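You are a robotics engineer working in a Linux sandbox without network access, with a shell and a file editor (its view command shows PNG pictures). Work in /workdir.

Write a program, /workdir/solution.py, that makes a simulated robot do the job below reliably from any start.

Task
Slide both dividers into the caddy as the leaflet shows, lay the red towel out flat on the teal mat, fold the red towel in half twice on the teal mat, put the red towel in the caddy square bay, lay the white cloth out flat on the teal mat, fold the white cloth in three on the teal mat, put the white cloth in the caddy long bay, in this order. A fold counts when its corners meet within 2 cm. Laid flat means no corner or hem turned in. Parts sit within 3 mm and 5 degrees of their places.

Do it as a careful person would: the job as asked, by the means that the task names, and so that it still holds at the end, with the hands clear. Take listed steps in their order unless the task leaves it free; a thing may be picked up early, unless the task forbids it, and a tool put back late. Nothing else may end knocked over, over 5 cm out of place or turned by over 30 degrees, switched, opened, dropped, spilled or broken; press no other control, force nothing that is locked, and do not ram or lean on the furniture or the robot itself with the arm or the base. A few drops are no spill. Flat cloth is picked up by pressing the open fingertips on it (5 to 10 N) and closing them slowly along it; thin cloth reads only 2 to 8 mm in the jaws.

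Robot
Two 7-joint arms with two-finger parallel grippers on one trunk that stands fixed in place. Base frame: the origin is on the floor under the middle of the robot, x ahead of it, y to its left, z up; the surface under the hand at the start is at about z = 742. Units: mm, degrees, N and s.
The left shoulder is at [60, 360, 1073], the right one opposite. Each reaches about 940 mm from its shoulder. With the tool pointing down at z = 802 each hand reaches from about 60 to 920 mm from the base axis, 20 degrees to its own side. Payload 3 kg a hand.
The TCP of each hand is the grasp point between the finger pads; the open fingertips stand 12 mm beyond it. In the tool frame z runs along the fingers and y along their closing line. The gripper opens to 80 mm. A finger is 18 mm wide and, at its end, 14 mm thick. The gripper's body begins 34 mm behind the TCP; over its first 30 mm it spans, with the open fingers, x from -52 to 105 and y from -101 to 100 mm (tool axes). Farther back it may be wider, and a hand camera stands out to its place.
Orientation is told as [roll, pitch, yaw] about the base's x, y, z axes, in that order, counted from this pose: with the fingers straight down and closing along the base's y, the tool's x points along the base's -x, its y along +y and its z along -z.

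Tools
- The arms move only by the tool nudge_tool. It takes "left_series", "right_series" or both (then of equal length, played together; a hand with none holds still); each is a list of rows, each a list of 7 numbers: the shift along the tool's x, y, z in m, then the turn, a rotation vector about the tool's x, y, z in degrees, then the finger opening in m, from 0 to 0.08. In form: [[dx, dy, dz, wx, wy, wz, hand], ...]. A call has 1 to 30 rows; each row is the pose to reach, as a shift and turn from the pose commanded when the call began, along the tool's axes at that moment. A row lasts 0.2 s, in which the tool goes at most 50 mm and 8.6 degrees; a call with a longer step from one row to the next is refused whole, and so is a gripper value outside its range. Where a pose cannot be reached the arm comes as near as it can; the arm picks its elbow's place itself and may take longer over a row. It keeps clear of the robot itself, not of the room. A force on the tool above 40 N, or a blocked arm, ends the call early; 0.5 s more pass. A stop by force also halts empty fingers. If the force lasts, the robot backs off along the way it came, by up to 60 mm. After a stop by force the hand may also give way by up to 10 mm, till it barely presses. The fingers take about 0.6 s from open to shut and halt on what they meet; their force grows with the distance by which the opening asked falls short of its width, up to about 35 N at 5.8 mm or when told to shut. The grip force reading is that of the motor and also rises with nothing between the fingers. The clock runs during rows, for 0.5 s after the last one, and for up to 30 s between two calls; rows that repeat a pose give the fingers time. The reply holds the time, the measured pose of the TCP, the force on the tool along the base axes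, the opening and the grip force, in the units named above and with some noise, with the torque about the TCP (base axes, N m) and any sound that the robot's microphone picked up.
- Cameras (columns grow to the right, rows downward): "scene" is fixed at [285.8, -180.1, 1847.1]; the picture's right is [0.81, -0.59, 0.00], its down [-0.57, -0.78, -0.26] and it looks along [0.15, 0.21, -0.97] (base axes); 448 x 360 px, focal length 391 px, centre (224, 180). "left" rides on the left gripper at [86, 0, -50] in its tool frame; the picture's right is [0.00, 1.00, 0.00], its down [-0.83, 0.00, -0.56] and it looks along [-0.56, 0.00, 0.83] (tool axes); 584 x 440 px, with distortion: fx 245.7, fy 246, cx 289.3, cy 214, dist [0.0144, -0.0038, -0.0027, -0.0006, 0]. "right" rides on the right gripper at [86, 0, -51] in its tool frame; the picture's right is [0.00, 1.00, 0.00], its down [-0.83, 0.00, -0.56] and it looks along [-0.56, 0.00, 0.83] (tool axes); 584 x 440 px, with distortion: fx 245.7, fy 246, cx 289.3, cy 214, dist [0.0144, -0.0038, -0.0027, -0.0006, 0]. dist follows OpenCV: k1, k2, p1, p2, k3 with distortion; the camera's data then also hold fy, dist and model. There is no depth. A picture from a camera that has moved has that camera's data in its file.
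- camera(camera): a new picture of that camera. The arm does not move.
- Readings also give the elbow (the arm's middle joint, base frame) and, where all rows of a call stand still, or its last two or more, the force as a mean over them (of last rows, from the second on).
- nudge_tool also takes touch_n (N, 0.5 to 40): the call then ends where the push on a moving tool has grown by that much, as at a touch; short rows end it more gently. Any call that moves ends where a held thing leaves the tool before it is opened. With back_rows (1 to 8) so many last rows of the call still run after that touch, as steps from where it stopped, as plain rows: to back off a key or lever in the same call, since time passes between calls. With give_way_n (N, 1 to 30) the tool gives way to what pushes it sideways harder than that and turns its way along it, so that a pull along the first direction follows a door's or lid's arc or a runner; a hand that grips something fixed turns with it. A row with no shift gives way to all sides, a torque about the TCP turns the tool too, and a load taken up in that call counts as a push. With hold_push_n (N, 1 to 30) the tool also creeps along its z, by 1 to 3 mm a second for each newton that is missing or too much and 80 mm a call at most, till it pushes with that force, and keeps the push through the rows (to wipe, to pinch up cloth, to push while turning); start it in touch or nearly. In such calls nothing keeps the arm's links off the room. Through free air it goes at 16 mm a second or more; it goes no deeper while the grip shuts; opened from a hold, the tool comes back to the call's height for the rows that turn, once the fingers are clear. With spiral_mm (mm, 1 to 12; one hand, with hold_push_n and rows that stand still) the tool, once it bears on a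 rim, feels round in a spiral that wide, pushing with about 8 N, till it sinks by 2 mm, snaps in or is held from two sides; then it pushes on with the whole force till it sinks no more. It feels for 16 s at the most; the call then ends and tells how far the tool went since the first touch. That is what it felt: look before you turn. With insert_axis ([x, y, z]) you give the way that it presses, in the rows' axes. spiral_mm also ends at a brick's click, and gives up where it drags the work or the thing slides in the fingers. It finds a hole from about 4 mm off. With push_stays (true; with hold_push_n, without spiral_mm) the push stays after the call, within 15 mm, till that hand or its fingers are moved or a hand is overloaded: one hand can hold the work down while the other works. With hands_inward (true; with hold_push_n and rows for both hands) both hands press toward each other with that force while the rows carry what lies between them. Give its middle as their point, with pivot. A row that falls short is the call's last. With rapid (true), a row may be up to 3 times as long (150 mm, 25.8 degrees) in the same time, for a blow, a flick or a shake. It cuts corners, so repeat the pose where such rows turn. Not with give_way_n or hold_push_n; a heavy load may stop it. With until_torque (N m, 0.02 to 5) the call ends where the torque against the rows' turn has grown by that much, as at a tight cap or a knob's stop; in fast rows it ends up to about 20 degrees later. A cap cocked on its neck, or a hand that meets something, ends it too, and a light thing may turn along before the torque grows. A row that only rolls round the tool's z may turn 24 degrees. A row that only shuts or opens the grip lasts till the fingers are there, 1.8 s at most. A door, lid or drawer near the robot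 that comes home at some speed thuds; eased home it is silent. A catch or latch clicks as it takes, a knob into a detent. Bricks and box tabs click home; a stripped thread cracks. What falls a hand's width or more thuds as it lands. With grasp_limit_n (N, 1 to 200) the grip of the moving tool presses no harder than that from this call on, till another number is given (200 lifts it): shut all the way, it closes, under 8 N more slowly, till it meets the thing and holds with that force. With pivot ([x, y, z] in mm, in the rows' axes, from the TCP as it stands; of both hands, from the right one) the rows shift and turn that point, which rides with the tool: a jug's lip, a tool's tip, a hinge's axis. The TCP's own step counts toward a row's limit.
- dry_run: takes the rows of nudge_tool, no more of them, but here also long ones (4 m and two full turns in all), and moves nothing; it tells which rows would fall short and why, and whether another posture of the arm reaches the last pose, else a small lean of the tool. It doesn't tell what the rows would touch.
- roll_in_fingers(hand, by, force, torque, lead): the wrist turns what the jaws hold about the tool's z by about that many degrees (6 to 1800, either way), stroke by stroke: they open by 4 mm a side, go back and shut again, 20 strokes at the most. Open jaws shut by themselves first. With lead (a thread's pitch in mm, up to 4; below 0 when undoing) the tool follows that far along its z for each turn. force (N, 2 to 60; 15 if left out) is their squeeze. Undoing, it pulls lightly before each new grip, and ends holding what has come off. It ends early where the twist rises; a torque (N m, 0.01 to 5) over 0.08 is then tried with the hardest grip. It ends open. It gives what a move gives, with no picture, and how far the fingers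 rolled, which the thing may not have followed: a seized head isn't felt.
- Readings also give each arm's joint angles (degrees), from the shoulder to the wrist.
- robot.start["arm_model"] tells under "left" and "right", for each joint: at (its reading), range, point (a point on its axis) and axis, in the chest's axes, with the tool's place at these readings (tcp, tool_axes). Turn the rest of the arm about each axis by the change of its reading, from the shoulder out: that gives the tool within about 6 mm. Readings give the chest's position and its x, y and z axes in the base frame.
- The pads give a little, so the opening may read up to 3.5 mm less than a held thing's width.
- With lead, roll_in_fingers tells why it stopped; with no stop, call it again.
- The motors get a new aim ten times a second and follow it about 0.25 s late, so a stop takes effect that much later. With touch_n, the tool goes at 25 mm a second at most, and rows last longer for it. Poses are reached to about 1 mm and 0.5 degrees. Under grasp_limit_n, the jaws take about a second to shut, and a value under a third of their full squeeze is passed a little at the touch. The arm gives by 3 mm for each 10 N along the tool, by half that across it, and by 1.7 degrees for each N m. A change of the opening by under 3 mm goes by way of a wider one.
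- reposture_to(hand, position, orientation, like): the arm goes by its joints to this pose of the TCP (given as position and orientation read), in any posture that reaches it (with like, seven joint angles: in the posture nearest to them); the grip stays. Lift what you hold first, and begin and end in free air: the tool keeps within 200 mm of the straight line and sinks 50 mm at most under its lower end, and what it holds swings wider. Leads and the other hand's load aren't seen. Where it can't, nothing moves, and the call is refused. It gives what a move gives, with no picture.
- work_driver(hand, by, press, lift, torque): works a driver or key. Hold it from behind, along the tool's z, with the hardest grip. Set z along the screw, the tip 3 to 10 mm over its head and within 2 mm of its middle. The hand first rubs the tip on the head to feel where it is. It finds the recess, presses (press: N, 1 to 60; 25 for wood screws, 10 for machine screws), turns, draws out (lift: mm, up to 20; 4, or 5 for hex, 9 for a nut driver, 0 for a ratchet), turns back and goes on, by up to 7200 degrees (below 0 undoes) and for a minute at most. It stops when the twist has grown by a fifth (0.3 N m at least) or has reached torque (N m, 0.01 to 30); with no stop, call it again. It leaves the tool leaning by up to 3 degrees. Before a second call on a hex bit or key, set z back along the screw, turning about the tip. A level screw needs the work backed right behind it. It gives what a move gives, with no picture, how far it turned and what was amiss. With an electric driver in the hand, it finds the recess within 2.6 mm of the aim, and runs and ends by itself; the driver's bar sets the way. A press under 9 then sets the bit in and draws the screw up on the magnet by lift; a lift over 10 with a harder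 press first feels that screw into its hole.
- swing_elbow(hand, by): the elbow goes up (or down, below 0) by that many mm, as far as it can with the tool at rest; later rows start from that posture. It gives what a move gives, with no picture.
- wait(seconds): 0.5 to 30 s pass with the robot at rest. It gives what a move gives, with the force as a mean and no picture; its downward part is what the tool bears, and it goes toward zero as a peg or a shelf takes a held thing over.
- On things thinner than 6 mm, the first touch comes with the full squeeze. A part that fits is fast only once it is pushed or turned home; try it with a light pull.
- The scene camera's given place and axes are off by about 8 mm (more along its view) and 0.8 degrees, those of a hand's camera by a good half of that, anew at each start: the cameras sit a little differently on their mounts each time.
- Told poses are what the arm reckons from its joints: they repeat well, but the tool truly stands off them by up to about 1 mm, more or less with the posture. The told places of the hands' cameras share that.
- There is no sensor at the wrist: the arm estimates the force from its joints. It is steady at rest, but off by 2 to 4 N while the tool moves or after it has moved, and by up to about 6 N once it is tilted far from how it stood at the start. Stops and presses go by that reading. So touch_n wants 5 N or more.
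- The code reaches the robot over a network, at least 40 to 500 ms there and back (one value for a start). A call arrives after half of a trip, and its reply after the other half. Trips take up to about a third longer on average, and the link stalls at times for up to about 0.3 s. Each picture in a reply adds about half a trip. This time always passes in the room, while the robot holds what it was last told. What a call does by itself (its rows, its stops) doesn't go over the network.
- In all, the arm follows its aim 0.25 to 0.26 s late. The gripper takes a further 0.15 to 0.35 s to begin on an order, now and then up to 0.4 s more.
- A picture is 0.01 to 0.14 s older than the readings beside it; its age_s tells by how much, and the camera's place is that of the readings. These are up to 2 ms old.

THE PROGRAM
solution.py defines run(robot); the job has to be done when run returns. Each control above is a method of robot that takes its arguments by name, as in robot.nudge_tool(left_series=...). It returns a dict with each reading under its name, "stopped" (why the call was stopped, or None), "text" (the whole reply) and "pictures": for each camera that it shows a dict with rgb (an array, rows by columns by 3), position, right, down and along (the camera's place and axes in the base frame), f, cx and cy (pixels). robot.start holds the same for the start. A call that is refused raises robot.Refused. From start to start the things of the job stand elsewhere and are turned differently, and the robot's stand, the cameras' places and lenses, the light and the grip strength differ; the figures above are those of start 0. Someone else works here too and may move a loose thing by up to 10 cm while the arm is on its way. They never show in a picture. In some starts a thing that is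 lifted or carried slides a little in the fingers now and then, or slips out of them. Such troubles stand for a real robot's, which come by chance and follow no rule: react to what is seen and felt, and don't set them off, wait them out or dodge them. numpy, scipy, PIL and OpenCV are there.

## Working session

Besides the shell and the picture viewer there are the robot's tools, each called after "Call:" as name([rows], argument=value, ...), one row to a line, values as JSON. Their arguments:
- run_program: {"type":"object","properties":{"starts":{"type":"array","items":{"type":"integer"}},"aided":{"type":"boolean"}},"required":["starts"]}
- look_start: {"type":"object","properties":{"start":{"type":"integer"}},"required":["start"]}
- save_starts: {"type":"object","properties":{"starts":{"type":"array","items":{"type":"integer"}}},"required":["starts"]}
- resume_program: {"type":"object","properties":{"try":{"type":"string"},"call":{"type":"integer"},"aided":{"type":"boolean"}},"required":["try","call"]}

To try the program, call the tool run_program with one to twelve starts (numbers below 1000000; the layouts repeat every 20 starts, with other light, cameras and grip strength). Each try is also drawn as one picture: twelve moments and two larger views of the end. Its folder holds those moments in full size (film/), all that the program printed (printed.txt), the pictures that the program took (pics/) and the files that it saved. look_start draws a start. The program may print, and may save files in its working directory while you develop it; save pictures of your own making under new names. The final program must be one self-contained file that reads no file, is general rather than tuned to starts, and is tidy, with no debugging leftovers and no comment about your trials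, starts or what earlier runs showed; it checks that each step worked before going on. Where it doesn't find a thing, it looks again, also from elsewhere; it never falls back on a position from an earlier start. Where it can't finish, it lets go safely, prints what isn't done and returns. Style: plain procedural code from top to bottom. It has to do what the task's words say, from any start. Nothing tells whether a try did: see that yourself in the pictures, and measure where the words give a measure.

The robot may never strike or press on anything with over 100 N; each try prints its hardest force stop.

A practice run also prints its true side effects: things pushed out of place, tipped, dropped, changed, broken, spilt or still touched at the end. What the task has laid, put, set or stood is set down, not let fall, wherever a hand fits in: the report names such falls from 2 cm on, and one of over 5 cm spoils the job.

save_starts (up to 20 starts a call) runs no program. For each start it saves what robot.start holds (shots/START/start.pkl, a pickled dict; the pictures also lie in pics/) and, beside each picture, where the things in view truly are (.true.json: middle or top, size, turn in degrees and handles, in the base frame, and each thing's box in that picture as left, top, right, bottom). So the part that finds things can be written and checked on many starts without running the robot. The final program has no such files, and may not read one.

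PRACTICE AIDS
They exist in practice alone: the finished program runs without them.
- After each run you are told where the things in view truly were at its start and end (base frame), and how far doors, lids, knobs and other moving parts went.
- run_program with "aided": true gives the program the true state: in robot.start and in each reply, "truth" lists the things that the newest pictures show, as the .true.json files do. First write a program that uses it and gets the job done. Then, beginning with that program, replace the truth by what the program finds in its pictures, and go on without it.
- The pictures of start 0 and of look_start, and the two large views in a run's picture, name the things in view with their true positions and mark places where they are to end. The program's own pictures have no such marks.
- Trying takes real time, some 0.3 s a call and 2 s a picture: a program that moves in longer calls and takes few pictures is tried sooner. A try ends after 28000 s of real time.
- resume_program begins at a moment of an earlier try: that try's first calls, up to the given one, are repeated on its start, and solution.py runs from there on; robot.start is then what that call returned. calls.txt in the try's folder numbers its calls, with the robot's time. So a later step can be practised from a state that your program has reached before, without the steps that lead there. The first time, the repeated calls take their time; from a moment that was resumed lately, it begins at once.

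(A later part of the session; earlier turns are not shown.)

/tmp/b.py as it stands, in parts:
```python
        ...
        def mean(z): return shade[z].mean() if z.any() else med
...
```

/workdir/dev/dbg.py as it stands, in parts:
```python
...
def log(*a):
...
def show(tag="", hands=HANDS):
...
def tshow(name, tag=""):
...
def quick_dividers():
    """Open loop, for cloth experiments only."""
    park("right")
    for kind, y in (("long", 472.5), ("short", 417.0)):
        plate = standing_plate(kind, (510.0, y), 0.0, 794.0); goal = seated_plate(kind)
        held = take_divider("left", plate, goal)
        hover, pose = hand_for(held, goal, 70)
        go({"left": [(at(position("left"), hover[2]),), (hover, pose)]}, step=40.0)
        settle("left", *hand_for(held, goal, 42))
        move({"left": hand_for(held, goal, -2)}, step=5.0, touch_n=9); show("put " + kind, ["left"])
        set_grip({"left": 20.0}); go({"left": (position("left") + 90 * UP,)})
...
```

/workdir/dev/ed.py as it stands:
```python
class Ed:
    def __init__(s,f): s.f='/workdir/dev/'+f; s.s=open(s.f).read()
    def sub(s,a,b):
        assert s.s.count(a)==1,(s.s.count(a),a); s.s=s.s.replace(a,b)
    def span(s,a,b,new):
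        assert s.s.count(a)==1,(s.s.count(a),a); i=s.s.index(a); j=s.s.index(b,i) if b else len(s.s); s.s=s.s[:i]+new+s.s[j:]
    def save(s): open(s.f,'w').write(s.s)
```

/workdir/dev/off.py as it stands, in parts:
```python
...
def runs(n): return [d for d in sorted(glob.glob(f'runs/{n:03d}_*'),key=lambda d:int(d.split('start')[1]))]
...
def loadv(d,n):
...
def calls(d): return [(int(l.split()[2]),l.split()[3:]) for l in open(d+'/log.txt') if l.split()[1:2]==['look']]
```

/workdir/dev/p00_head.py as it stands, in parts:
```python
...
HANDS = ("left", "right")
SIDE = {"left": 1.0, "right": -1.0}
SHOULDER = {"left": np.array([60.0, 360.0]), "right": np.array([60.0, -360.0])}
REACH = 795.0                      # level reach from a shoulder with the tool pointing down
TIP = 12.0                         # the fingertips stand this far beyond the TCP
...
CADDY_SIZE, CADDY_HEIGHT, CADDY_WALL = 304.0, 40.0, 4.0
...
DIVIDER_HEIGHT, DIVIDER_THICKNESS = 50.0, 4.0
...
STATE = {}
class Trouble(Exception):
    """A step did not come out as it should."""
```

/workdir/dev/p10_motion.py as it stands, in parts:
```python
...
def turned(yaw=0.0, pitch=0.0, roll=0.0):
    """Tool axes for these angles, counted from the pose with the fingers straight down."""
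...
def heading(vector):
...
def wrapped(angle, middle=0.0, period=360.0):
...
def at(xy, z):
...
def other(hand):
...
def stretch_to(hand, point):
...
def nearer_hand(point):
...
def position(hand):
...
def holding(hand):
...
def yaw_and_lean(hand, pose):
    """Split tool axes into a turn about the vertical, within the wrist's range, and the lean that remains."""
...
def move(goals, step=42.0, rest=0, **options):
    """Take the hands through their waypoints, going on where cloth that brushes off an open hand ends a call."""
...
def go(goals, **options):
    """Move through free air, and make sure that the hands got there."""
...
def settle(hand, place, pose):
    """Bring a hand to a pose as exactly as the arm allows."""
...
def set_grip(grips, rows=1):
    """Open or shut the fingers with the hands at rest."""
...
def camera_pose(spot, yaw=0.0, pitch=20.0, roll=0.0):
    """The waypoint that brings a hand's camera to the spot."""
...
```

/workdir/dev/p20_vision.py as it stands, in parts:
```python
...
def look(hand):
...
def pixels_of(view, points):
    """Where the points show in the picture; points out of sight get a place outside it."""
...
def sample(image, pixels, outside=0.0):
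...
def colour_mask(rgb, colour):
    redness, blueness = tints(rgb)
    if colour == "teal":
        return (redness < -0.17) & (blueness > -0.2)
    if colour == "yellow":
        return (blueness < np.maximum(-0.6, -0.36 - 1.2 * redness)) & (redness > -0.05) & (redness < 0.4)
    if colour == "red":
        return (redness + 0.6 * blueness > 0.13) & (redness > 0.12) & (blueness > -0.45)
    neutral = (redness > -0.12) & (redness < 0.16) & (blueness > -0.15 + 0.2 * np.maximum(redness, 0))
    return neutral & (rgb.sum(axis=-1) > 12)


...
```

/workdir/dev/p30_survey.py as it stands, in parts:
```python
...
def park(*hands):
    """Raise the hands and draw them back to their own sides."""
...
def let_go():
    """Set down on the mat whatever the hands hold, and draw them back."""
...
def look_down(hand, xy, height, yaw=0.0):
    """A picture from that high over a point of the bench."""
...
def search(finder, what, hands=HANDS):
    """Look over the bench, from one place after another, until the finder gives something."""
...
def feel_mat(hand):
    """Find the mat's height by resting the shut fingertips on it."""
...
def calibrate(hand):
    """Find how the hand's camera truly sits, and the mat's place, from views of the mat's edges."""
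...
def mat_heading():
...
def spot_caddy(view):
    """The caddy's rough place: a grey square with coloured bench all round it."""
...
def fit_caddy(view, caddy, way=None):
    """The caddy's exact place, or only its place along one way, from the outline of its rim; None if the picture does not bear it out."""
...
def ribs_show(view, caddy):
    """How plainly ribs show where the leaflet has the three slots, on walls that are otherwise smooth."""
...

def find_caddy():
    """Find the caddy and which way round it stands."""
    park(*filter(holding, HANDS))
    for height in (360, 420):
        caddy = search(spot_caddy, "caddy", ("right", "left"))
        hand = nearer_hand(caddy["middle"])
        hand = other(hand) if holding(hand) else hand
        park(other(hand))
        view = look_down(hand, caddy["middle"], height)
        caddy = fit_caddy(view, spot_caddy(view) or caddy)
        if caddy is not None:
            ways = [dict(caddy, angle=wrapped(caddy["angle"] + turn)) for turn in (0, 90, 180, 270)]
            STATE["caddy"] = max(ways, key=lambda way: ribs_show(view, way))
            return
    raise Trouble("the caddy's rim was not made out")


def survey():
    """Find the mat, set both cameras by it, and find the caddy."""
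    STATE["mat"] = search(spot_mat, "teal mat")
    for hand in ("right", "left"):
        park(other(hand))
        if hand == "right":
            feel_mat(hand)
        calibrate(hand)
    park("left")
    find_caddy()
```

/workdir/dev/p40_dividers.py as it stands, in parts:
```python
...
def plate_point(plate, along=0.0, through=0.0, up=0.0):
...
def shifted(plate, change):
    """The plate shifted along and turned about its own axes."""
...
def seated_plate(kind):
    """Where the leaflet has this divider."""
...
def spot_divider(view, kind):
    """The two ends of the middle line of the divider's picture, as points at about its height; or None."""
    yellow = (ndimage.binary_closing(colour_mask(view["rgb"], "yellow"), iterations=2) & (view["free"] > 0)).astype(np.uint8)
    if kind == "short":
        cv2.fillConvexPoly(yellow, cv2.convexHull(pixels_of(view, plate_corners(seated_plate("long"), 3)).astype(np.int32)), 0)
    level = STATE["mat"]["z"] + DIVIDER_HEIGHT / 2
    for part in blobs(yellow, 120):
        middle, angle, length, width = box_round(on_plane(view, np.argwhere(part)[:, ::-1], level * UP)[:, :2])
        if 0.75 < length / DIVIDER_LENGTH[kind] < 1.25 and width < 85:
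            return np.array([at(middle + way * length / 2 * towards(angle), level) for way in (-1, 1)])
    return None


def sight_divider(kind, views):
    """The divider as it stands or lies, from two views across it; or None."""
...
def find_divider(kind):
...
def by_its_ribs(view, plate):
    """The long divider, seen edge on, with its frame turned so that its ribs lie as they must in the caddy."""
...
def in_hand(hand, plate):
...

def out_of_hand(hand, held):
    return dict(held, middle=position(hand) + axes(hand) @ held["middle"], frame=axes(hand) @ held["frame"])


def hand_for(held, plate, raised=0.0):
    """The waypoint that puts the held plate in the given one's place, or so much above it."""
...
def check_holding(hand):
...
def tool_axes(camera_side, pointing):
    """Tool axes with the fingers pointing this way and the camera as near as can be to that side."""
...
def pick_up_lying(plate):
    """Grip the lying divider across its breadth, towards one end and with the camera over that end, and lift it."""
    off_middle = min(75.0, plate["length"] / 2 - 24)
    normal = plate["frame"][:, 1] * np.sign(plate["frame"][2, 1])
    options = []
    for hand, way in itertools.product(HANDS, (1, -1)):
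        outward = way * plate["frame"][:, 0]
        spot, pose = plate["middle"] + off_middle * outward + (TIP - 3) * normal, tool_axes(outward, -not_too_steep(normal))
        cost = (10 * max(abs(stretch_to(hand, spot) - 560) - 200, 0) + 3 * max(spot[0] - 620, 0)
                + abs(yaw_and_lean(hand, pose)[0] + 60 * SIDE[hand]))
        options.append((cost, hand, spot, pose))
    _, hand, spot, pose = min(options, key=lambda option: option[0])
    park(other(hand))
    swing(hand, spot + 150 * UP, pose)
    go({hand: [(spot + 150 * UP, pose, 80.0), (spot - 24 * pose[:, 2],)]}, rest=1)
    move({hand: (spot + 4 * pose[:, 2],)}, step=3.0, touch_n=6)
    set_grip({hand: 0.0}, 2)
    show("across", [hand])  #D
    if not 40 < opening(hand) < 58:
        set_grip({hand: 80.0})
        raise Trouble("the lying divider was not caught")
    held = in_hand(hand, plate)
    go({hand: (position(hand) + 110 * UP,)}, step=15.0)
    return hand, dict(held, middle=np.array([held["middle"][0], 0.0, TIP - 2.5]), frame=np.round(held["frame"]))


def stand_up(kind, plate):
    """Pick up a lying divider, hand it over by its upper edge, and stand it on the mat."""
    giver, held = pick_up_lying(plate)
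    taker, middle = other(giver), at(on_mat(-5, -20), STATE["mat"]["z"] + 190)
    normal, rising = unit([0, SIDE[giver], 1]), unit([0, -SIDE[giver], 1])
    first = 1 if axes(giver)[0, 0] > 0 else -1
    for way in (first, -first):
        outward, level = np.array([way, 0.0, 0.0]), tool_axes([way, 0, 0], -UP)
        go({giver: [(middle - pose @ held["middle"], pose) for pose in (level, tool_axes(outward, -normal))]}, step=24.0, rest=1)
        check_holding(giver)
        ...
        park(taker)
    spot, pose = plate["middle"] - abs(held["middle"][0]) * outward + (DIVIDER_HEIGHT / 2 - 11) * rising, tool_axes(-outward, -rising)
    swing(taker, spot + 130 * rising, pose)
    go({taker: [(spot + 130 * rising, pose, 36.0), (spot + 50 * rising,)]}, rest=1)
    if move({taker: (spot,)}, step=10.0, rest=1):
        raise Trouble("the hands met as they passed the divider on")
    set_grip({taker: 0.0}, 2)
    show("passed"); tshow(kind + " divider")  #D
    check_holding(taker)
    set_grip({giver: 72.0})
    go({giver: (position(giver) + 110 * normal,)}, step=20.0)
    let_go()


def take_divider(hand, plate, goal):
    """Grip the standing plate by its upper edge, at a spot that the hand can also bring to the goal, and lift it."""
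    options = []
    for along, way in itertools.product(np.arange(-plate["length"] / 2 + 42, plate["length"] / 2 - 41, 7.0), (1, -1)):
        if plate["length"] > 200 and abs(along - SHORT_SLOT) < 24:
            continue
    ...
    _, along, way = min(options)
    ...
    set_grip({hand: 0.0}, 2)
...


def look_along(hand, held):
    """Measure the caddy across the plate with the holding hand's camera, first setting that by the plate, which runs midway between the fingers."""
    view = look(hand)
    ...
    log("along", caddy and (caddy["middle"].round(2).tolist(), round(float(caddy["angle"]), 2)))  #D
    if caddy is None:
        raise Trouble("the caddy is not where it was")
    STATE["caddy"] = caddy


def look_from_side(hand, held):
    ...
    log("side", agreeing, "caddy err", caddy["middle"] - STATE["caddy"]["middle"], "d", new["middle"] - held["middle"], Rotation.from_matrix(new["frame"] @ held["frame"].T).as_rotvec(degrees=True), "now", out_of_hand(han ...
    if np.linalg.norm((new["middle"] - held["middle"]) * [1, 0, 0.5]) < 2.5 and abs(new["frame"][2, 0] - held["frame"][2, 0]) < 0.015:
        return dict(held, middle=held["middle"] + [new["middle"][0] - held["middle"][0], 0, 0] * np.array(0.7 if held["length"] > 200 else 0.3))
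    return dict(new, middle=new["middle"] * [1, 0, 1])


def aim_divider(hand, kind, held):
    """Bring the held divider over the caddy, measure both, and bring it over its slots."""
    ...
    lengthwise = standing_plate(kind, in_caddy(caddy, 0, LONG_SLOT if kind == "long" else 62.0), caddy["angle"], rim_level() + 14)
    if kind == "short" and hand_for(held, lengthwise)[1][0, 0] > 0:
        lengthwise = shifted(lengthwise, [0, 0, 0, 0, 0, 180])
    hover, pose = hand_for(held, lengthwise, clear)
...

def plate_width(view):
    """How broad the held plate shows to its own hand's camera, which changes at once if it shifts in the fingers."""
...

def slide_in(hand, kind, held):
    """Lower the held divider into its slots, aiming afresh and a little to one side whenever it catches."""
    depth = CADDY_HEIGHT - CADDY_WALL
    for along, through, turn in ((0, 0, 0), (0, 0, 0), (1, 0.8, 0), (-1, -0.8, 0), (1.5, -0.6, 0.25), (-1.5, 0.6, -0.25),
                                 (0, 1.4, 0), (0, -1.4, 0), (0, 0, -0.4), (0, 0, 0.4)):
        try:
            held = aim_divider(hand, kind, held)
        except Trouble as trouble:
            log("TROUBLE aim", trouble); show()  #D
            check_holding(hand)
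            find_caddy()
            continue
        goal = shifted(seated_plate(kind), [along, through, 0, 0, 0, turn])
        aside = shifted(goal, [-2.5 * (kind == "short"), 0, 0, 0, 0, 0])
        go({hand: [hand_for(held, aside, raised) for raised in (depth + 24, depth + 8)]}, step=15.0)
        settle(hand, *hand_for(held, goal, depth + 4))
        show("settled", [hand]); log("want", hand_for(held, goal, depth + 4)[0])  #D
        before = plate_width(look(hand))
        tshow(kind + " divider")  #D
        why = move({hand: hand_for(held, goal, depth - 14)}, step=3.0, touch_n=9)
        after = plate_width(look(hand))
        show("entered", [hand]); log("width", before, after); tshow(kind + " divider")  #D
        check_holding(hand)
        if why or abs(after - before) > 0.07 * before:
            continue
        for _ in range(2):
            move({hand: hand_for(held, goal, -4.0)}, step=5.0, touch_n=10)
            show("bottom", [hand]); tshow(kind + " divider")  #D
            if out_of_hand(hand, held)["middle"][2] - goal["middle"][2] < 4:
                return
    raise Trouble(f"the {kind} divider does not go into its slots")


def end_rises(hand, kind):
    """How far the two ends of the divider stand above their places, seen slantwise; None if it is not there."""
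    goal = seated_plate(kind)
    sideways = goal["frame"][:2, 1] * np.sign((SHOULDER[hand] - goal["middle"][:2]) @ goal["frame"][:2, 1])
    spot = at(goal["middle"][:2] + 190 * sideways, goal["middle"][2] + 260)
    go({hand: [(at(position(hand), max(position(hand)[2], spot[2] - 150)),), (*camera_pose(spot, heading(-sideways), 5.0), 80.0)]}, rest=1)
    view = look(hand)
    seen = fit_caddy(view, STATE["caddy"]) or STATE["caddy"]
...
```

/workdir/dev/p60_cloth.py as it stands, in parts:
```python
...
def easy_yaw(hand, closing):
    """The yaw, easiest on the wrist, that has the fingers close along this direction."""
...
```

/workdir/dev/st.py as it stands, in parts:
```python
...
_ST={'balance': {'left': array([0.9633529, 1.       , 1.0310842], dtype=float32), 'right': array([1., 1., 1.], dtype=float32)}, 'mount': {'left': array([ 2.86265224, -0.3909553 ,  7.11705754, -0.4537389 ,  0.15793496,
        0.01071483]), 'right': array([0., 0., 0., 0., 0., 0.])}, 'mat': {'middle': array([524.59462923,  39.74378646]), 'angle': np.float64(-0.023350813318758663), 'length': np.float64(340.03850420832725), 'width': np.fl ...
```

View /workdir/v/a.png

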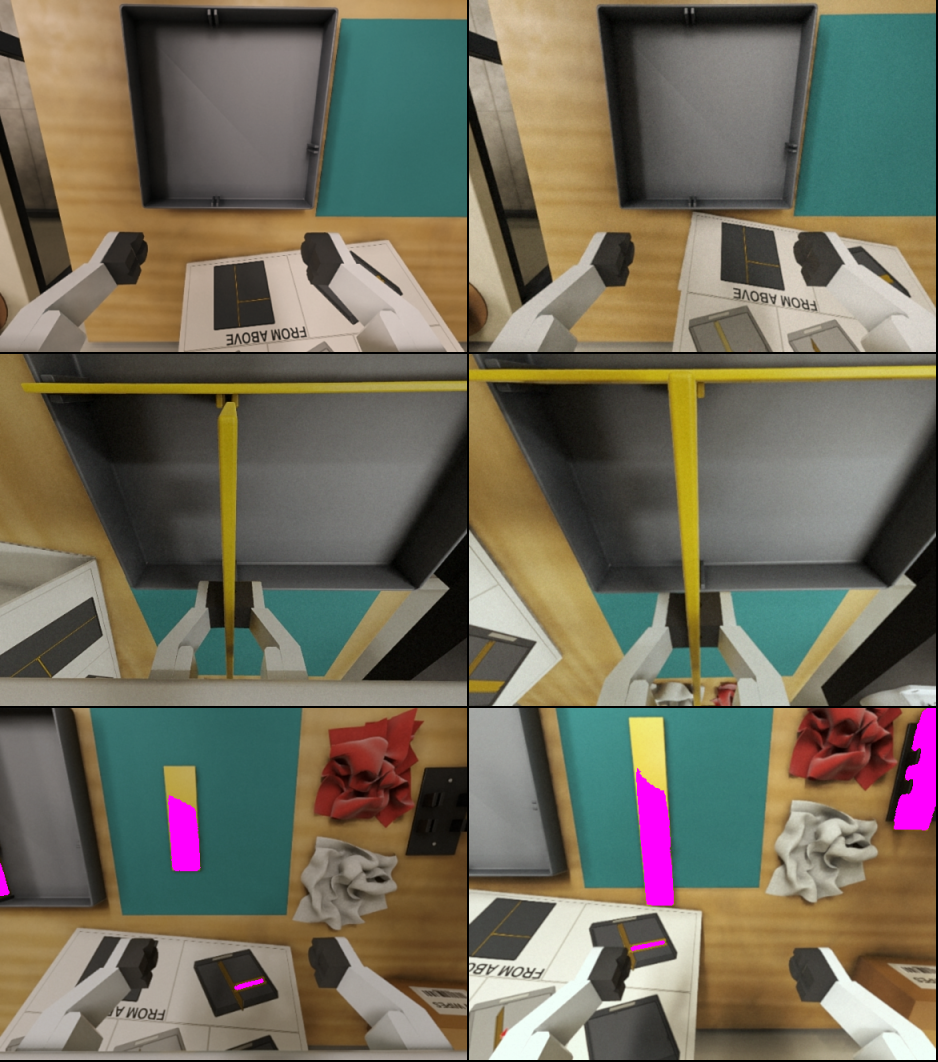

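```bash
cd /workdir; cat > /tmp/e.py <<'E'
import sys; sys.path.insert(0,'/workdir/dev')
from ed import Ed
e=Ed('p20_vision.py')
e.sub('''        return (blueness < np.maximum(-0.6, -0.36 - 1.2 * redness)) & (redness > -0.05) & (redness < 0.4)''',
'''        limit = np.where(rgb[..., 1] > np.percentile(rgb[..., 1], 70), -0.22, -0.36) - 1.2 * redness
        return (blueness < np.maximum(limit, -0.6)) & (redness > -0.05) & (redness < 0.4)''')
e.save()
e=Ed('p30_survey.py')
e.span('def find_caddy','',"""def find_caddy():
    \"\"\"Find the caddy and which way round it stands.\"\"\"
    park(*filter(holding, HANDS))
    caddy = STATE.get("caddy")
    for height in (390, 430, 360):
        caddy = caddy or search(spot_caddy, "caddy", ("right", "left"))
        hand = nearer_hand(caddy["middle"])
        hand = other(hand) if holding(hand) else hand
        park(other(hand))
        view = look_down(hand, caddy["middle"] - [55, 0], height)
        caddy = fit_caddy(view, spot_caddy(view) or caddy)
        if caddy is not None:
            ways = [dict(caddy, angle=wrapped(caddy["angle"] + turn)) for turn in (0, 90, 180, 270)]
            known = STATE.get("caddy")
            STATE["caddy"] = max(ways, key=lambda way: -abs(wrapped(way["angle"] - known["angle"])) if known else ribs_show(view, way))
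            return
    raise Trouble("the caddy's rim was not made out")


def survey():
    \"\"\"Find the mat, set both cameras by it, and find the caddy.\"\"\"
    STATE["mat"] = search(spot_mat, "teal mat")
    headings = {}
    for hand in HANDS:
        park(other(hand))
        if hand == "left":
            feel_mat(hand)
        calibrate(hand)
        headings[hand] = mat_heading()
    for hand in HANDS:
        STATE["mount"][hand][3:] += (headings[other(hand)] - headings[hand]) / 2 * UP_IN_PICTURE
    STATE["mat"]["angle"] += (headings["left"] - headings["right"]) / 2
    find_caddy()
""")
e.save()
e=Ed('p00_head.py')
e.sub('''UP = np''','''UP_IN_PICTURE = np.array([0.0, 0.24, -0.97])   # the vertical in the axes of a hand's camera as it looks down
UP = np''')
e.save()
e=Ed('p40_dividers.py')
e.sub('''def stand_up(kind, plate):
    """Pick up a lying divider, hand it over by its upper edge, and stand it on the mat."""''','''def take_lying(kind, plate):
    """Pick up a lying divider and pass it to the other hand, which takes it by its upper edge; returns that hand and its hold."""''')
e.sub('''        cost = (10 * max(abs''','''        cost = (100 * (hand == "right") + 10 * max(abs''')
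e.sub('''        if kind == "short":
            break
''','''        if kind == "short":
            plate = shifted(plate, [0, 0, 0, 180 * (plate["frame"][:, 2] @ rising < 0), 0, 0])
            break
''')
e.sub('''    check_holding(taker)
    set_grip({giver: 72.0})
    go({giver: (position(giver) + 110 * normal,)}, step=20.0)
    let_go()
''','''    check_holding(taker)
    held = as_gripped(taker, plate)
    set_grip({giver: 72.0})
    go({giver: (position(giver) + 110 * normal,)}, step=20.0)
    park(giver)
    go({taker: (middle - 30 * UP, tool_axes(-outward, -UP))}, step=24.0)
    return taker, held
''')
e.sub('''    held = in_hand(hand, plate)
    go({hand: (spot + 70 * UP,)}, step=15.0)
    return dict(held, middle=held["middle"] * [1, 0, 1], frame=np.round(held["frame"]))
''','''    held = as_gripped(hand, plate)
    go({hand: (spot + 70 * UP,)}, step=15.0)
    return held
''')
e.sub('''def out_of_hand''','''def as_gripped(hand, plate):
    """The plate in the hand's axes, squared up and centred as the shut fingers leave it."""
    held = in_hand(hand, plate)
    return dict(held, middle=held["middle"] * [1, 0, 1], frame=np.round(held["frame"]))


def out_of_hand''')
e.sub('''def take_divider(hand, plate, goal):''','''def take_standing(hand, plate, goal):''')
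e.sub('''    if caddy is None:
        raise Trouble("the caddy is not where it was")
    STATE["caddy"] = caddy
''','''    STATE["caddy"] = caddy or STATE["caddy"]
    return caddy is not None
''')
e.sub('''    look_along(hand, held)
    held = look_from_side''','''    if not look_along(hand, held):
        raise Trouble("the caddy is not where it was")
    held = look_from_side''')
e.sub('''    if kind == "short" and hand_for(held, lengthwise)[1][0, 0] > 0:
''','''    if kind == "short" and abs(yaw_and_lean(hand, hand_for(held, seated_plate(kind))[1])[0] + 90 * SIDE[hand]) > 90:
        held = shifted(held, [0, 0, 0, 0, 0, 180])
    if kind == "short" and hand_for(held, lengthwise)[1][0, 0] > 0:
''')
e.sub('''    if np.linalg.norm((new["middle"] - held["middle"]) * [1, 0, 0.5]) < 2.5 and abs(new["frame"][2, 0] - held["frame"][2, 0]) < 0.015:
        return dict(held, middle=held["middle"] + [new["middle"][0] - held["middle"][0], 0, 0] * np.array(0.7 if held["length"] > 200 else 0.3))
    return dict(new, middle=new["middle"] * [1, 0, 1])
''','''    change = (new["middle"] - held["middle"]) * [1, 0, 1]
    trust = 0.5 if held["length"] < 200 and np.linalg.norm(change) < 3 else 1.0
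    return dict(new, middle=held["middle"] + trust * change)
''')
e.span('def slide_in','',"""def slide_in(hand, kind, held):
    \"\"\"Lower the held divider into its slots, one end first, aiming afresh and a little to one side whenever it catches.\"\"\"
    depth = CADDY_HEIGHT - CADDY_WALL
    for along, through, turn in ((0, 0, 0), (0, 0, 0), (0, 0.8, 0.25), (0, -0.8, -0.25), (1.5, -0.8, 0.25), (-1.5, 0.8, -0.25)):
        try:
            held = aim_divider(hand, kind, held)
        except Trouble as trouble:
            log("TROUBLE aim", trouble); show()  #D
            check_holding(hand)
            print(f"{kind} divider: {trouble}")
            find_caddy()
            continue
        goal = shifted(seated_plate(kind), [along, through, 0, 0, 0, turn])
        if kind == "long":
            far = np.sign(held["middle"] @ held["frame"][:, 0])
            steps = [(shifted(goal, [far * lead, 0, 0, 0, 3 * far, 0]), depth + rise) for lead, rise in ((-1.5, 12), (-1.5, -3), (1, -3))]
        else:
            steps = [(shifted(goal, [lead, 0, 0, 0, 0, 0]), depth + rise) for lead, rise in ((-2.5, 18), (-2.5, 6), (0, 4))]
        go({hand: hand_for(held, steps[0][0], steps[0][1] + 8)}, step=15.0)
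        settle(hand, *hand_for(held, *steps[0]))
        show("settled", [hand]); log("want", hand_for(held, *steps[0])[0])  #D
        before = plate_width(look(hand))
        tshow(kind + " divider")  #D
        why = move({hand: [hand_for(held, *step) for step in steps[1:] + [(goal, depth - 16)]]}, step=3.0, touch_n=10)
        after = plate_width(look(hand))
        show("entered", [hand]); log("width", before, after); tshow(kind + " divider")  #D
        check_holding(hand)
        if why or abs(after - before) > max(0.11 * before, 2.0):
            continue
        for _ in range(2):
            move({hand: hand_for(held, goal, -6.0)}, step=5.0, touch_n=10)
            show("bottom", [hand]); tshow(kind + " divider")  #D
            if out_of_hand(hand, held)["middle"][2] - goal["middle"][2] < 6:
                return
    raise Trouble(f"the {kind} divider does not go into its slots")


def end_rises(hand, kind):
    \"\"\"How far the divider's upper edge stands above its place near its two ends, seen slantwise.\"\"\"
    goal = seated_plate(kind)
    sideways = goal["frame"][:2, 1] * np.sign((SHOULDER[hand] - goal["middle"][:2]) @ goal["frame"][:2, 1])
    spot = at(goal["middle"][:2] + 190 * sideways, goal["middle"][2] + 230)
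    go({hand: [(at(position(hand), max(position(hand)[2], spot[2] - 120)),), (*camera_pose(spot, heading(-sideways), 0.0), 80.0)]}, rest=1)
    rises = rises_in(look(hand), kind)
    log("seated?", rises); tshow(kind + " divider")  #D
    return rises


def rises_in(view, kind):
    goal, heights = seated_plate(kind), np.arange(-20, 45, 0.5)
    behind = -np.sign((view["place"] - goal["middle"]) @ goal["frame"][:, 1]) * DIVIDER_THICKNESS / 2
    yellow = colour_mask(view["rgb"], "yellow").astype(np.float32)
    rises = []
    for end in (-1, 1):
        grid = [[plate_point(goal, end * (goal["length"] / 2 - inset), behind, DIVIDER_HEIGHT / 2 + height) for inset in (26, 32, 38)]
                for height in heights]
        rises.append(max(heights[sample(yellow, pixels_of(view, grid)).mean(axis=1) > 0.4], default=heights[0]))
    return np.array(rises)


def press_home(hand, kind, end):
    \"\"\"Press the divider down near one end with the shut fingertips.\"\"\"
    goal = seated_plate(kind)
    spot = plate_point(goal, end * (goal["length"] / 2 - 45), 0, DIVIDER_HEIGHT / 2 + TIP)
    hand = hand if stretch_to(hand, spot) < REACH - 14 else other(hand)
    park(other(hand))
    go({hand: [(spot + 120 * UP, turned(easy_yaw(hand, goal["frame"][:2, 0])), 0.0), (spot + 36 * UP,)]}, rest=1)
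    move({hand: (spot - 3 * UP,)}, step=4.0, touch_n=12)
    park(hand)


def take_divider(kind):
    \"\"\"Find the divider and get it into a hand by its upper edge; returns that hand and its hold.\"\"\"
    plate = find_divider(kind)
    if plate["frame"][2, 2] < 0.7:
        return take_lying(kind, plate)
    hand = "left" if stretch_to("left", plate["middle"]) < REACH - 10 else "right"
    park(other(hand))
    if kind == "long":
        plate = by_its_ribs(look_down(hand, plate["middle"][:2], 300), plate)
        if plate["frame"][2, 2] < 0:
            raise Trouble("the long divider stands upside down")
    return hand, take_standing(hand, plate, seated_plate(kind))


def fit_divider(kind):
    \"\"\"Slide the divider into its slots and see that it sits there.\"\"\"
    for _ in range(4):
        try:
            hand, held = take_divider(kind)
            slide_in(hand, kind, held)
            set_grip({hand: 20.0})
            go({hand: (position(hand) + 60 * UP,)})
            park(other(hand))
            rises = end_rises(hand, kind)
            if rises.max() > 6 and rises.min() > -10:
                press_home(hand, kind, 2 * int(np.argmax(rises)) - 1)
                rises = end_rises(hand, kind)
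            if -10 < rises.min() and rises.max() < 8:
                return
        except Trouble as trouble:
            print(f"{kind} divider: {trouble}")
            log("TROUBLE", trouble); show(); tshow(kind + " divider"); tshow("caddy")  #D
            let_go()
    raise Trouble(f"the {kind} divider is not in its place")
""")
e.save()
e=Ed('dbg.py'); e.sub('take_divider("left"','take_standing("left"'); e.save()
E
python3 /tmp/e.py; cat > /tmp/d5.py <<'E'
import sys,time; sys.path.insert(0,'/workdir/dev')
exec(open('/workdir/dev/off.py').read())
v=loadv('runs/042_start9',11); print(v['frame'].T@UP, v['caller'])
for d in runs(42):
    out=[]
    for n in [n for n,c in calls(d) if 'end_rises' in c]:
        v=loadv(d,n); kind='long' if abs(v['place'][1]+130)<40 else 'short'
        if kind+' divider' in v['truth']: out.append((kind[0],rises_in(v,kind).tolist(),v['truth'][kind+' divider']['centre'][2]))
    ws=[round(plate_width(loadv(d,n)),1) for n,c in calls(d) if 'slide_in' in c][:8]
    print(d[9:],out,ws)
for s in (8,13,23,2,10):
    d=f'runs/042_start{s}'; ns=[n for n,c in calls(d) if 'find_divider' in c or '<listcomp>' in c][-2:]
    vs=[loadv(d,n) for n in ns]; kind='long' if s==13 else 'short'
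    print(s,ns,vs[0]['truth'][kind+' divider']['centre'],[spot_divider(v,kind) is not None for v in vs]); sight_divider(kind,vs)
for d in runs(42):
    ns=[n for n,c in calls(d) if 'find_divider' in c or '<listcomp>' in c][:2]; vs=[loadv(d,n) for n in ns];sight_divider('long',vs)
E
python3 /tmp/d5.py 2>&1 | sed 's/np.float64//g; s/array//g' | tr -s ' '
```

```text
[ 0. 0.25 -0.97] ['look_down', 'find_caddy']
start0 [('l', [5.0, 1.0], 769.0), ('s', [-1.5, -1.0], 769.0), ('s', [-3.0, -0.5], 769.0), ('s', [0.0, 3.0], 769.0), ('s', [-3.5, -0.5], 769.0)] [(30.5), (28.5), (28.5), (26.9), (26.0), (23.9), (24.1), (23.7)]
start1 [('l', [-7.0, -1.0], 769.0), ('s', [-3.0, 0.0], 769.0), ('s', [0.0, -1.5], 769.0)] [(23.0), (23.5), (19.2), (22.5), (17.8), (19.0), (20.5), (19.5)]
start2 [('l', [-3.5, -0.5], 769.0), ('s', [-2.0, 0.5], 769.0), ('s', [-2.5, -0.5], 769.0)] [(8.6), (7.0), (8.6), (6.4), (8.6), (7.1), (8.5), (6.7)]
start4 [('l', [0.0, 0.5], 769.0), ('s', [-0.5, 3.0], 769.0), ('s', [-1.5, 2.5], 769.0), ('s', [0.5, 3.0], 769.0)] [(26.3), (26.8), (21.7), (21.9), (21.3), (21.8), (19.6), (20.4)]
start8 [('l', [-2.0, -2.0], 769.0), ('s', [-3.0, -0.5], 769.0)] [(23.8), (24.2), (20.7), (20.5)]
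start9 [('l', [3.5, -0.5], 769.0), ('s', [-2.5, 0.0], 769.0)] [(25.4), (25.7), (16.8), (16.7)]
start10 [('l', [-6.0, 0.0], 769.0), ('s', [-1.0, 2.5], 769.0)] [(26.9), (26.0), (26.1), (24.7), (24.6), (22.1), (22.4), (22.8)]
start11 [('l', [-6.0, -1.0], 769.0), ('s', [-0.5, 2.0], 769.0), ('s', [-1.0, 2.5], 769.0)] [(26.7), (27.4), (25.1), (34.8), (33.8), (32.1), (18.6), (19.2)]
start13 [] [(25.6), (22.8), (23.8), (20.5), (22.3), (19.9), (20.4), (19.6)]
start15 [('l', [3.5, 1.0], 769.0), ('s', [0.0, 0.0], 769.0)] [(17.0), (16.5), (16.9), (16.4), (17.0), (16.3), (17.0), (16.4)]
start16 [('l', [4.5, 0.0], 769.0), ('s', [-0.5, 2.0], 769.0), ('s', [-2.0, 0.5], 769.0)] [(24.2), (23.1), (22.8), (23.4), (22.6), (23.2), (21.5), (21.9)]
start23 [('l', [-3.5, 1.0], 769.0), ('s', [-0.5, 1.0], 769.0), ('s', [-1.0, 2.5], 769.0)] [(22.0), (21.4), (22.1), (21.4), (22.3), (21.9), (22.1), (21.6)]
8 [76, 77] [521.0, 10.0, 744.0] [True, True]
sighted [519.2, 9.9, 737.6] -0.3 up [-1.3, -98.2, -18.7] 207
13 [72, 73] [580.0, 15.0, 747.0] [True, True]
sighted [584.5, 15.1, 746.7] -0.1 up [-0.8, -99.0, -14.3] 236
23 [111, 112] [526.0, 66.0, 744.0] [True, True]
sighted [526.3, 66.4, 739.1] -0.1 up [0.4, 99.4, -10.6] 259
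2 [104, 105] [525.0, 12.0, 744.0] [True, True]
sighted [524.8, 12.3, 746.0] 0.5 up [0.9, -100.0, -2.3] 224
10 [117, 118] [523.0, 67.0, 744.0] [True, True]
sighted [523.3, 67.8, 737.6] -0.0 up [-0.2, -99.8, 5.7] 260
sighted [507.0, 471.3, 770.9] -0.1 up [-1.9, 2.9, 99.9] 220
sighted [507.7, 472.6, 770.1] -0.1 up [-1.6, 2.5, 100.0] 245
sighted [509.2, 472.3, 769.5] -0.5 up [-1.3, 2.4, 100.0] 269
sighted [509.4, 472.0, 770.8] -0.0 up [-1.9, 2.6, 99.9] 248
sighted [507.7, 471.7, 769.3] -0.2 up [-1.8, 3.2, 99.9] 257
sighted [508.4, 471.4, 770.9] -0.3 up [-2.0, 3.3, 99.9] 246
sighted [509.1, 471.5, 769.8] -0.2 up [-1.7, 2.9, 99.9] 259
sighted [510.1, 472.6, 768.0] 0.3 up [0.1, -0.5, 100.0] 214
sighted [508.6, 471.5, 769.9] -0.3 up [-1.6, 2.1, 100.0] 253
sighted [509.6, 471.7, 770.8] -0.9 up [-2.1, 3.8, 99.9] 233
sighted [507.3, 470.9, 769.8] 0.3 up [-1.3, 3.5, 99.9] 243
sighted [510.5, 472.6, 769.4] -0.2 up [-0.6, 0.7, 100.0] 252
```

```bash
cd /workdir; for s in 4 16; do echo == $s; sed -n '/F1/,$p' runs/041_start$s/log.txt | grep -E "CLOTH|red towel|raised|REHANG|TROUBLE|FAILED|pinched" | cut -c1-190; done; sed -n '/^def fold_in_half/,/^def fold_again/p' dev/old_p60_i.txt; grep -n "^TUNE" -A3 dev/old_p60_i.txt | cut -c1-250; sed -n '/^def fold_again/,/^def far_edge/p' dev/old_p60_m.txt | head -50
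```

```text
== 4
[229|996] CLOTH 9 F1 [526.1, 51.4] -28.6 LxW 264.9 132.3 gap 21.5 area% 46.6
[229|996]  red towel [[441, 167, 743], [649, 16, 743], [657, 37, 745], [435, 164, 748]] open 51.0 top 761.0
[246|1061] pinched l: [440.1, 97.9, 756.8] [7.4, 0.0, -118.9] F[0.2, 0.2, 7.2] w4.5 g20.6 
[246|1065] hang red towel [[428, 146, 743], [631, 38, 744], [629, 54, 745], [418, 145, 747]] open 44.0 top 776.0
[248|1078] raised 4.5 edge
[251|1111] hang red towel [[523, 95, 826], [631, 38, 744], [630, 54, 745], [518, 95, 835]] open 25.0 top 854.0
[254|1137] hang red towel [[602, 51, 769], [631, 38, 743], [636, 56, 743], [597, 51, 778]] open 22.0 top 796.0
[264|1178] CLOTH 10 F2 [590.4, 16.2] 61.4 LxW 140.2 131.1 gap 12.0 area% 25.0
[264|1178]  red towel [[613, 56, 758], [631, 38, 743], [636, 56, 743], [639, 50, 753]] open 27.0 top 774.0
[264|1178] REHANG 112.9 [589.3, 83.5] [530.0, -16.6]
[284|1261] pinched l: [588.5, 82.5, 758.1] [7.0, -8.0, -119.2] F[-4.3, 1.9, 7.2] w2.5 g27.0 r: [530.0, -16.0, 757.5] [-6.7, -8.1, 62.4] F[-4.8, 1.6, 7.9] w5.2 g18.3 
[284|1270] hang red towel [[695, 24, 754], [634, 40, 744], [647, 49, 743], [708, 9, 744]] open 31.0 top 767.0
[287|1286] raised 2.2 5.0 edge
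[294|1356] hang red towel [[469, 125, 760], [435, 89, 794], [445, 113, 801], [466, 120, 743]] open 10.0 top 898.0
[312|1436] CLOTH 11 END [535.1, 52.1] 88.1 LxW 150.3 148.7 gap 25.9 area% 29.5
[312|1436]  red towel [[475, 129, 743], [503, 89, 751], [513, 117, 755], [460, 122, 743]] open 30.0 top 767.0
== 16
[211|1037] CLOTH 9 F1 [523.1, 57.5] -30.6 LxW 265.1 135.0 gap 11.9 area% 48.1
[211|1037]  red towel [[441, 179, 743], [648, 44, 751], [656, 49, 763], [436, 167, 746]] open 53.0 top 763.0
[227|1113] pinched l: [436.5, 108.9, 756.4] [7.7, 0.0, -120.6] F[3.2, -4.1, 9.0] w4.4 g22.6 
[227|1116] hang red towel [[433, 152, 766], [621, 60, 751], [628, 65, 761], [425, 146, 757]] open 42.0 top 778.0
[230|1131] raised 4.4 edge
[233|1171] hang red towel [[534, 93, 850], [618, 61, 750], [625, 67, 763], [523, 89, 843]] open 24.0 top 854.0
[235|1201] hang red towel [[616, 44, 801], [620, 62, 746], [633, 58, 757], [605, 40, 794]] open 23.0 top 805.0
[245|1241] CLOTH 10 F2 [589.3, 16.7] 57.8 LxW 137.2 134.9 gap 19.4 area% 24.4
[245|1241]  red towel [[626, 66, 759], [619, 63, 744], [632, 59, 751], [642, 47, 755]] open 27.0 top 770.0
[245|1241] REHANG 107.0 [579.7, 86.7] [525.9, -9.8]
[263|1323] pinched l: [579.5, 86.1, 758.9] [7.0, -8.4, -123.3] F[-4.3, 2.1, 9.1] w0.0 g1.9 r: [527.9, -4.0, 761.1] [-6.9, -8.8, 59.1] F[-1.9, 7.0, 10.5] w4.4 g32.4 
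[263|1332] hang red towel [[622, 70, 766], [619, 63, 743], [632, 61, 750], [647, 40, 770]] open 25.0 top 774.0
[265|1347] raised 0.0 4.1 edge
[271|1387] FAILED the fingers did not catch the cloth
def fold_in_half(cloth):
    """Lift the cloth along its middle until both halves hang, and trail it slantwise onto the mat."""
    ahead, left = cloth_axes(cloth)
    pinch({hand: face_grip(crease_spot(cloth, SIDE[hand] * left, ahead, 0.5)[0], upright(hand, heading(ahead) - 90 * SIDE[hand]))
           for hand in HANDS})
    gap, turn = hands_gap() + 2, mat_heading() + SLANT - 90
    way = towards(turn)
    end = work_place() + 64 * way
    carry(together(side_by_side(cloth["middle"], gap, 80, heading(ahead)), side_by_side(cloth["middle"] - 30 * ahead, gap, 140, heading(ahead)),
                   side_by_side(end - 150 * way, gap, 140, turn)), step=18.0, rest=1)
    carry(together(*[side_by_side(end - back * way, gap, height, turn) for back, height in ((145, 130), (20, 16), (0, 7))]), step=18.0, rest=1)
    release(HANDS)
    return work_place()


def end_spot(cloth, way, side, inset):
    """The point of the edge at this end of a folded cloth that lies so far in from this side."""
    row = edge_point(cloth["border"], cloth["middle"], way) - 22 * way
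    return edge_point(cloth["border"], edge_point(cloth["border"], row, side) - inset * side, way)


def far_edge_grips(cloth, slant, layers, insets):
    """Scoops for both far corners of a folded cloth, so far in from its left and right sides."""
    ahead, left = cloth_axes(cloth, slant)
    spots = {hand: end_spot(cloth, ahead, SIDE[hand] * left, inset) for hand, inset in zip(HANDS, insets)}
    gap = np.linalg.norm(spots["left"] - spots["right"])
    log("GRIPS", spots["left"], spots["right"], gap)  #D
    if gap < 88:
        raise Trouble("there is no room for both hands on the edge")
    return {hand: scoop_grip(spots[hand], -ahead, upright(hand, heading(ahead) - 90 * SIDE[hand], gap) if TUNE["both"] and gap < 165 else turned(heading(ahead) - 90 * SIDE[hand]),
                             TUNE["bite"][layers - 1], TUNE["hover"][layers - 1]) for hand in HANDS}


def fold_again(cloth):
5:TUNE = dict(push=9, rounds=7, bite=(34, 28, 36, 34), hover=(2, 3.0, 4.0, 6.0), extra=0, most=7.0, hands=2, insets4=(16, 17), wide2=56.0, both=0, first='left', roll=(2.4, 2.9, 2.0, 3.0), tilt=10, over=0, prefer=0, drop=40, foldh=18,
6-            hshare=0.45, hturn=-4, zover=-8, stowh=24, fall=1, zshare=0.345, shots=0, insets=(13, 14), stow=1, good=0.92)
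7-SLANT = 45.0                       # the doubled towel lies at this angle, so that the hands can stand side by side for both folds
8-
def fold_again(cloth):
    """Double the cloth again, by a ridge across its middle.

    A pinch takes only the upper layer. So its ridge is first drawn back off the lower hem; then the left hand pinches
    that hem up into it, and closes on both once the upper ridge has come forward again.
    """
    ahead, left = cloth_axes(cloth, SLANT)
    slide = -TUNE["slide"] * left
    upper = {hand: edge_face_grip(hand, cloth, lean, rim) for hand, lean, rim in zip(HANDS, TUNE["leans"], TUNE["rims"])}
    lower, both = edge_face_grip("left", cloth, TUNE["lowlean"], TUNE["lap"] - 18), edge_face_grip("left", cloth, -6, TUNE["inset"])
    upper["left"]["wide"], lower["wide"] = TUNE["wides"]
    log("GRIPS", upper["left"]["end"], upper["right"]["end"], np.linalg.norm(upper["left"]["end"] - upper["right"]["end"]))  #D
    hover_over(upper)
    touch_down(upper)
    press_through({hand: closing_rows(dict(grip, end=grip["end"] + slide)) for hand, grip in upper.items()}, TUNE["push"], push_stays=True)
    show("pinched")  #D
    move({"left": [(position("left") + 7 * UP,), (position("left") + 9 * UP, None, lower["wide"])]}, step=4.0, rest=3)
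    move({"left": (over_mat(lower["start"], 12), lower["pose"])}, step=8.0)
    touch_down({"left": lower})
    peek("b")  #D
    press_through({"left": closing_rows(lower)}, TUNE["push"])
    show("pinched")  #D
    peek("c")  #D
    if TUNE["again"]:
        move({"left": [(position("left") + 5 * UP,), (position("left") + 7 * UP, None, TUNE["again"])]}, step=4.0, rest=2)
        move({"left": (over_mat(lower["start"], TUNE["high"]), both["pose"])}, step=8.0)
        carry({"right": [(position("right") + 4 * UP,), (over_mat(upper["right"]["start"] + TUNE["fore"] * left, 7),)]}, step=6.0)
        move({"left": (over_mat(both["start"], TUNE["low"]),)}, step=6.0)
        peek("d")  #D
        play({"left": [(position("left"), axes("left"), share * TUNE["again"]) for share in (0.8, 0.6, 0.4, 0.2, 0, 0)]})
        set_grip({"left": 0.0})
    else:
        carry({"left": (over_mat(lower["start"], 8),), "right": (over_mat(upper["right"]["start"] + 0.6 * slide, 8),)}, step=6.0)
    log("raised", opening("left"), opening("right"), "regrip")  #D
    carry({hand: (at(position(hand), STATE["mat"]["z"] + TIP + 30),) for hand in HANDS}, step=6.0)
    peek("e")  #D
    TUNE["shots"] = 1  #D
    return hang_and_trail(heading(ahead), mat_heading(), towards(mat_heading()), on_mat(10, 16))


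def far_edge_grips(cloth, layers):
```

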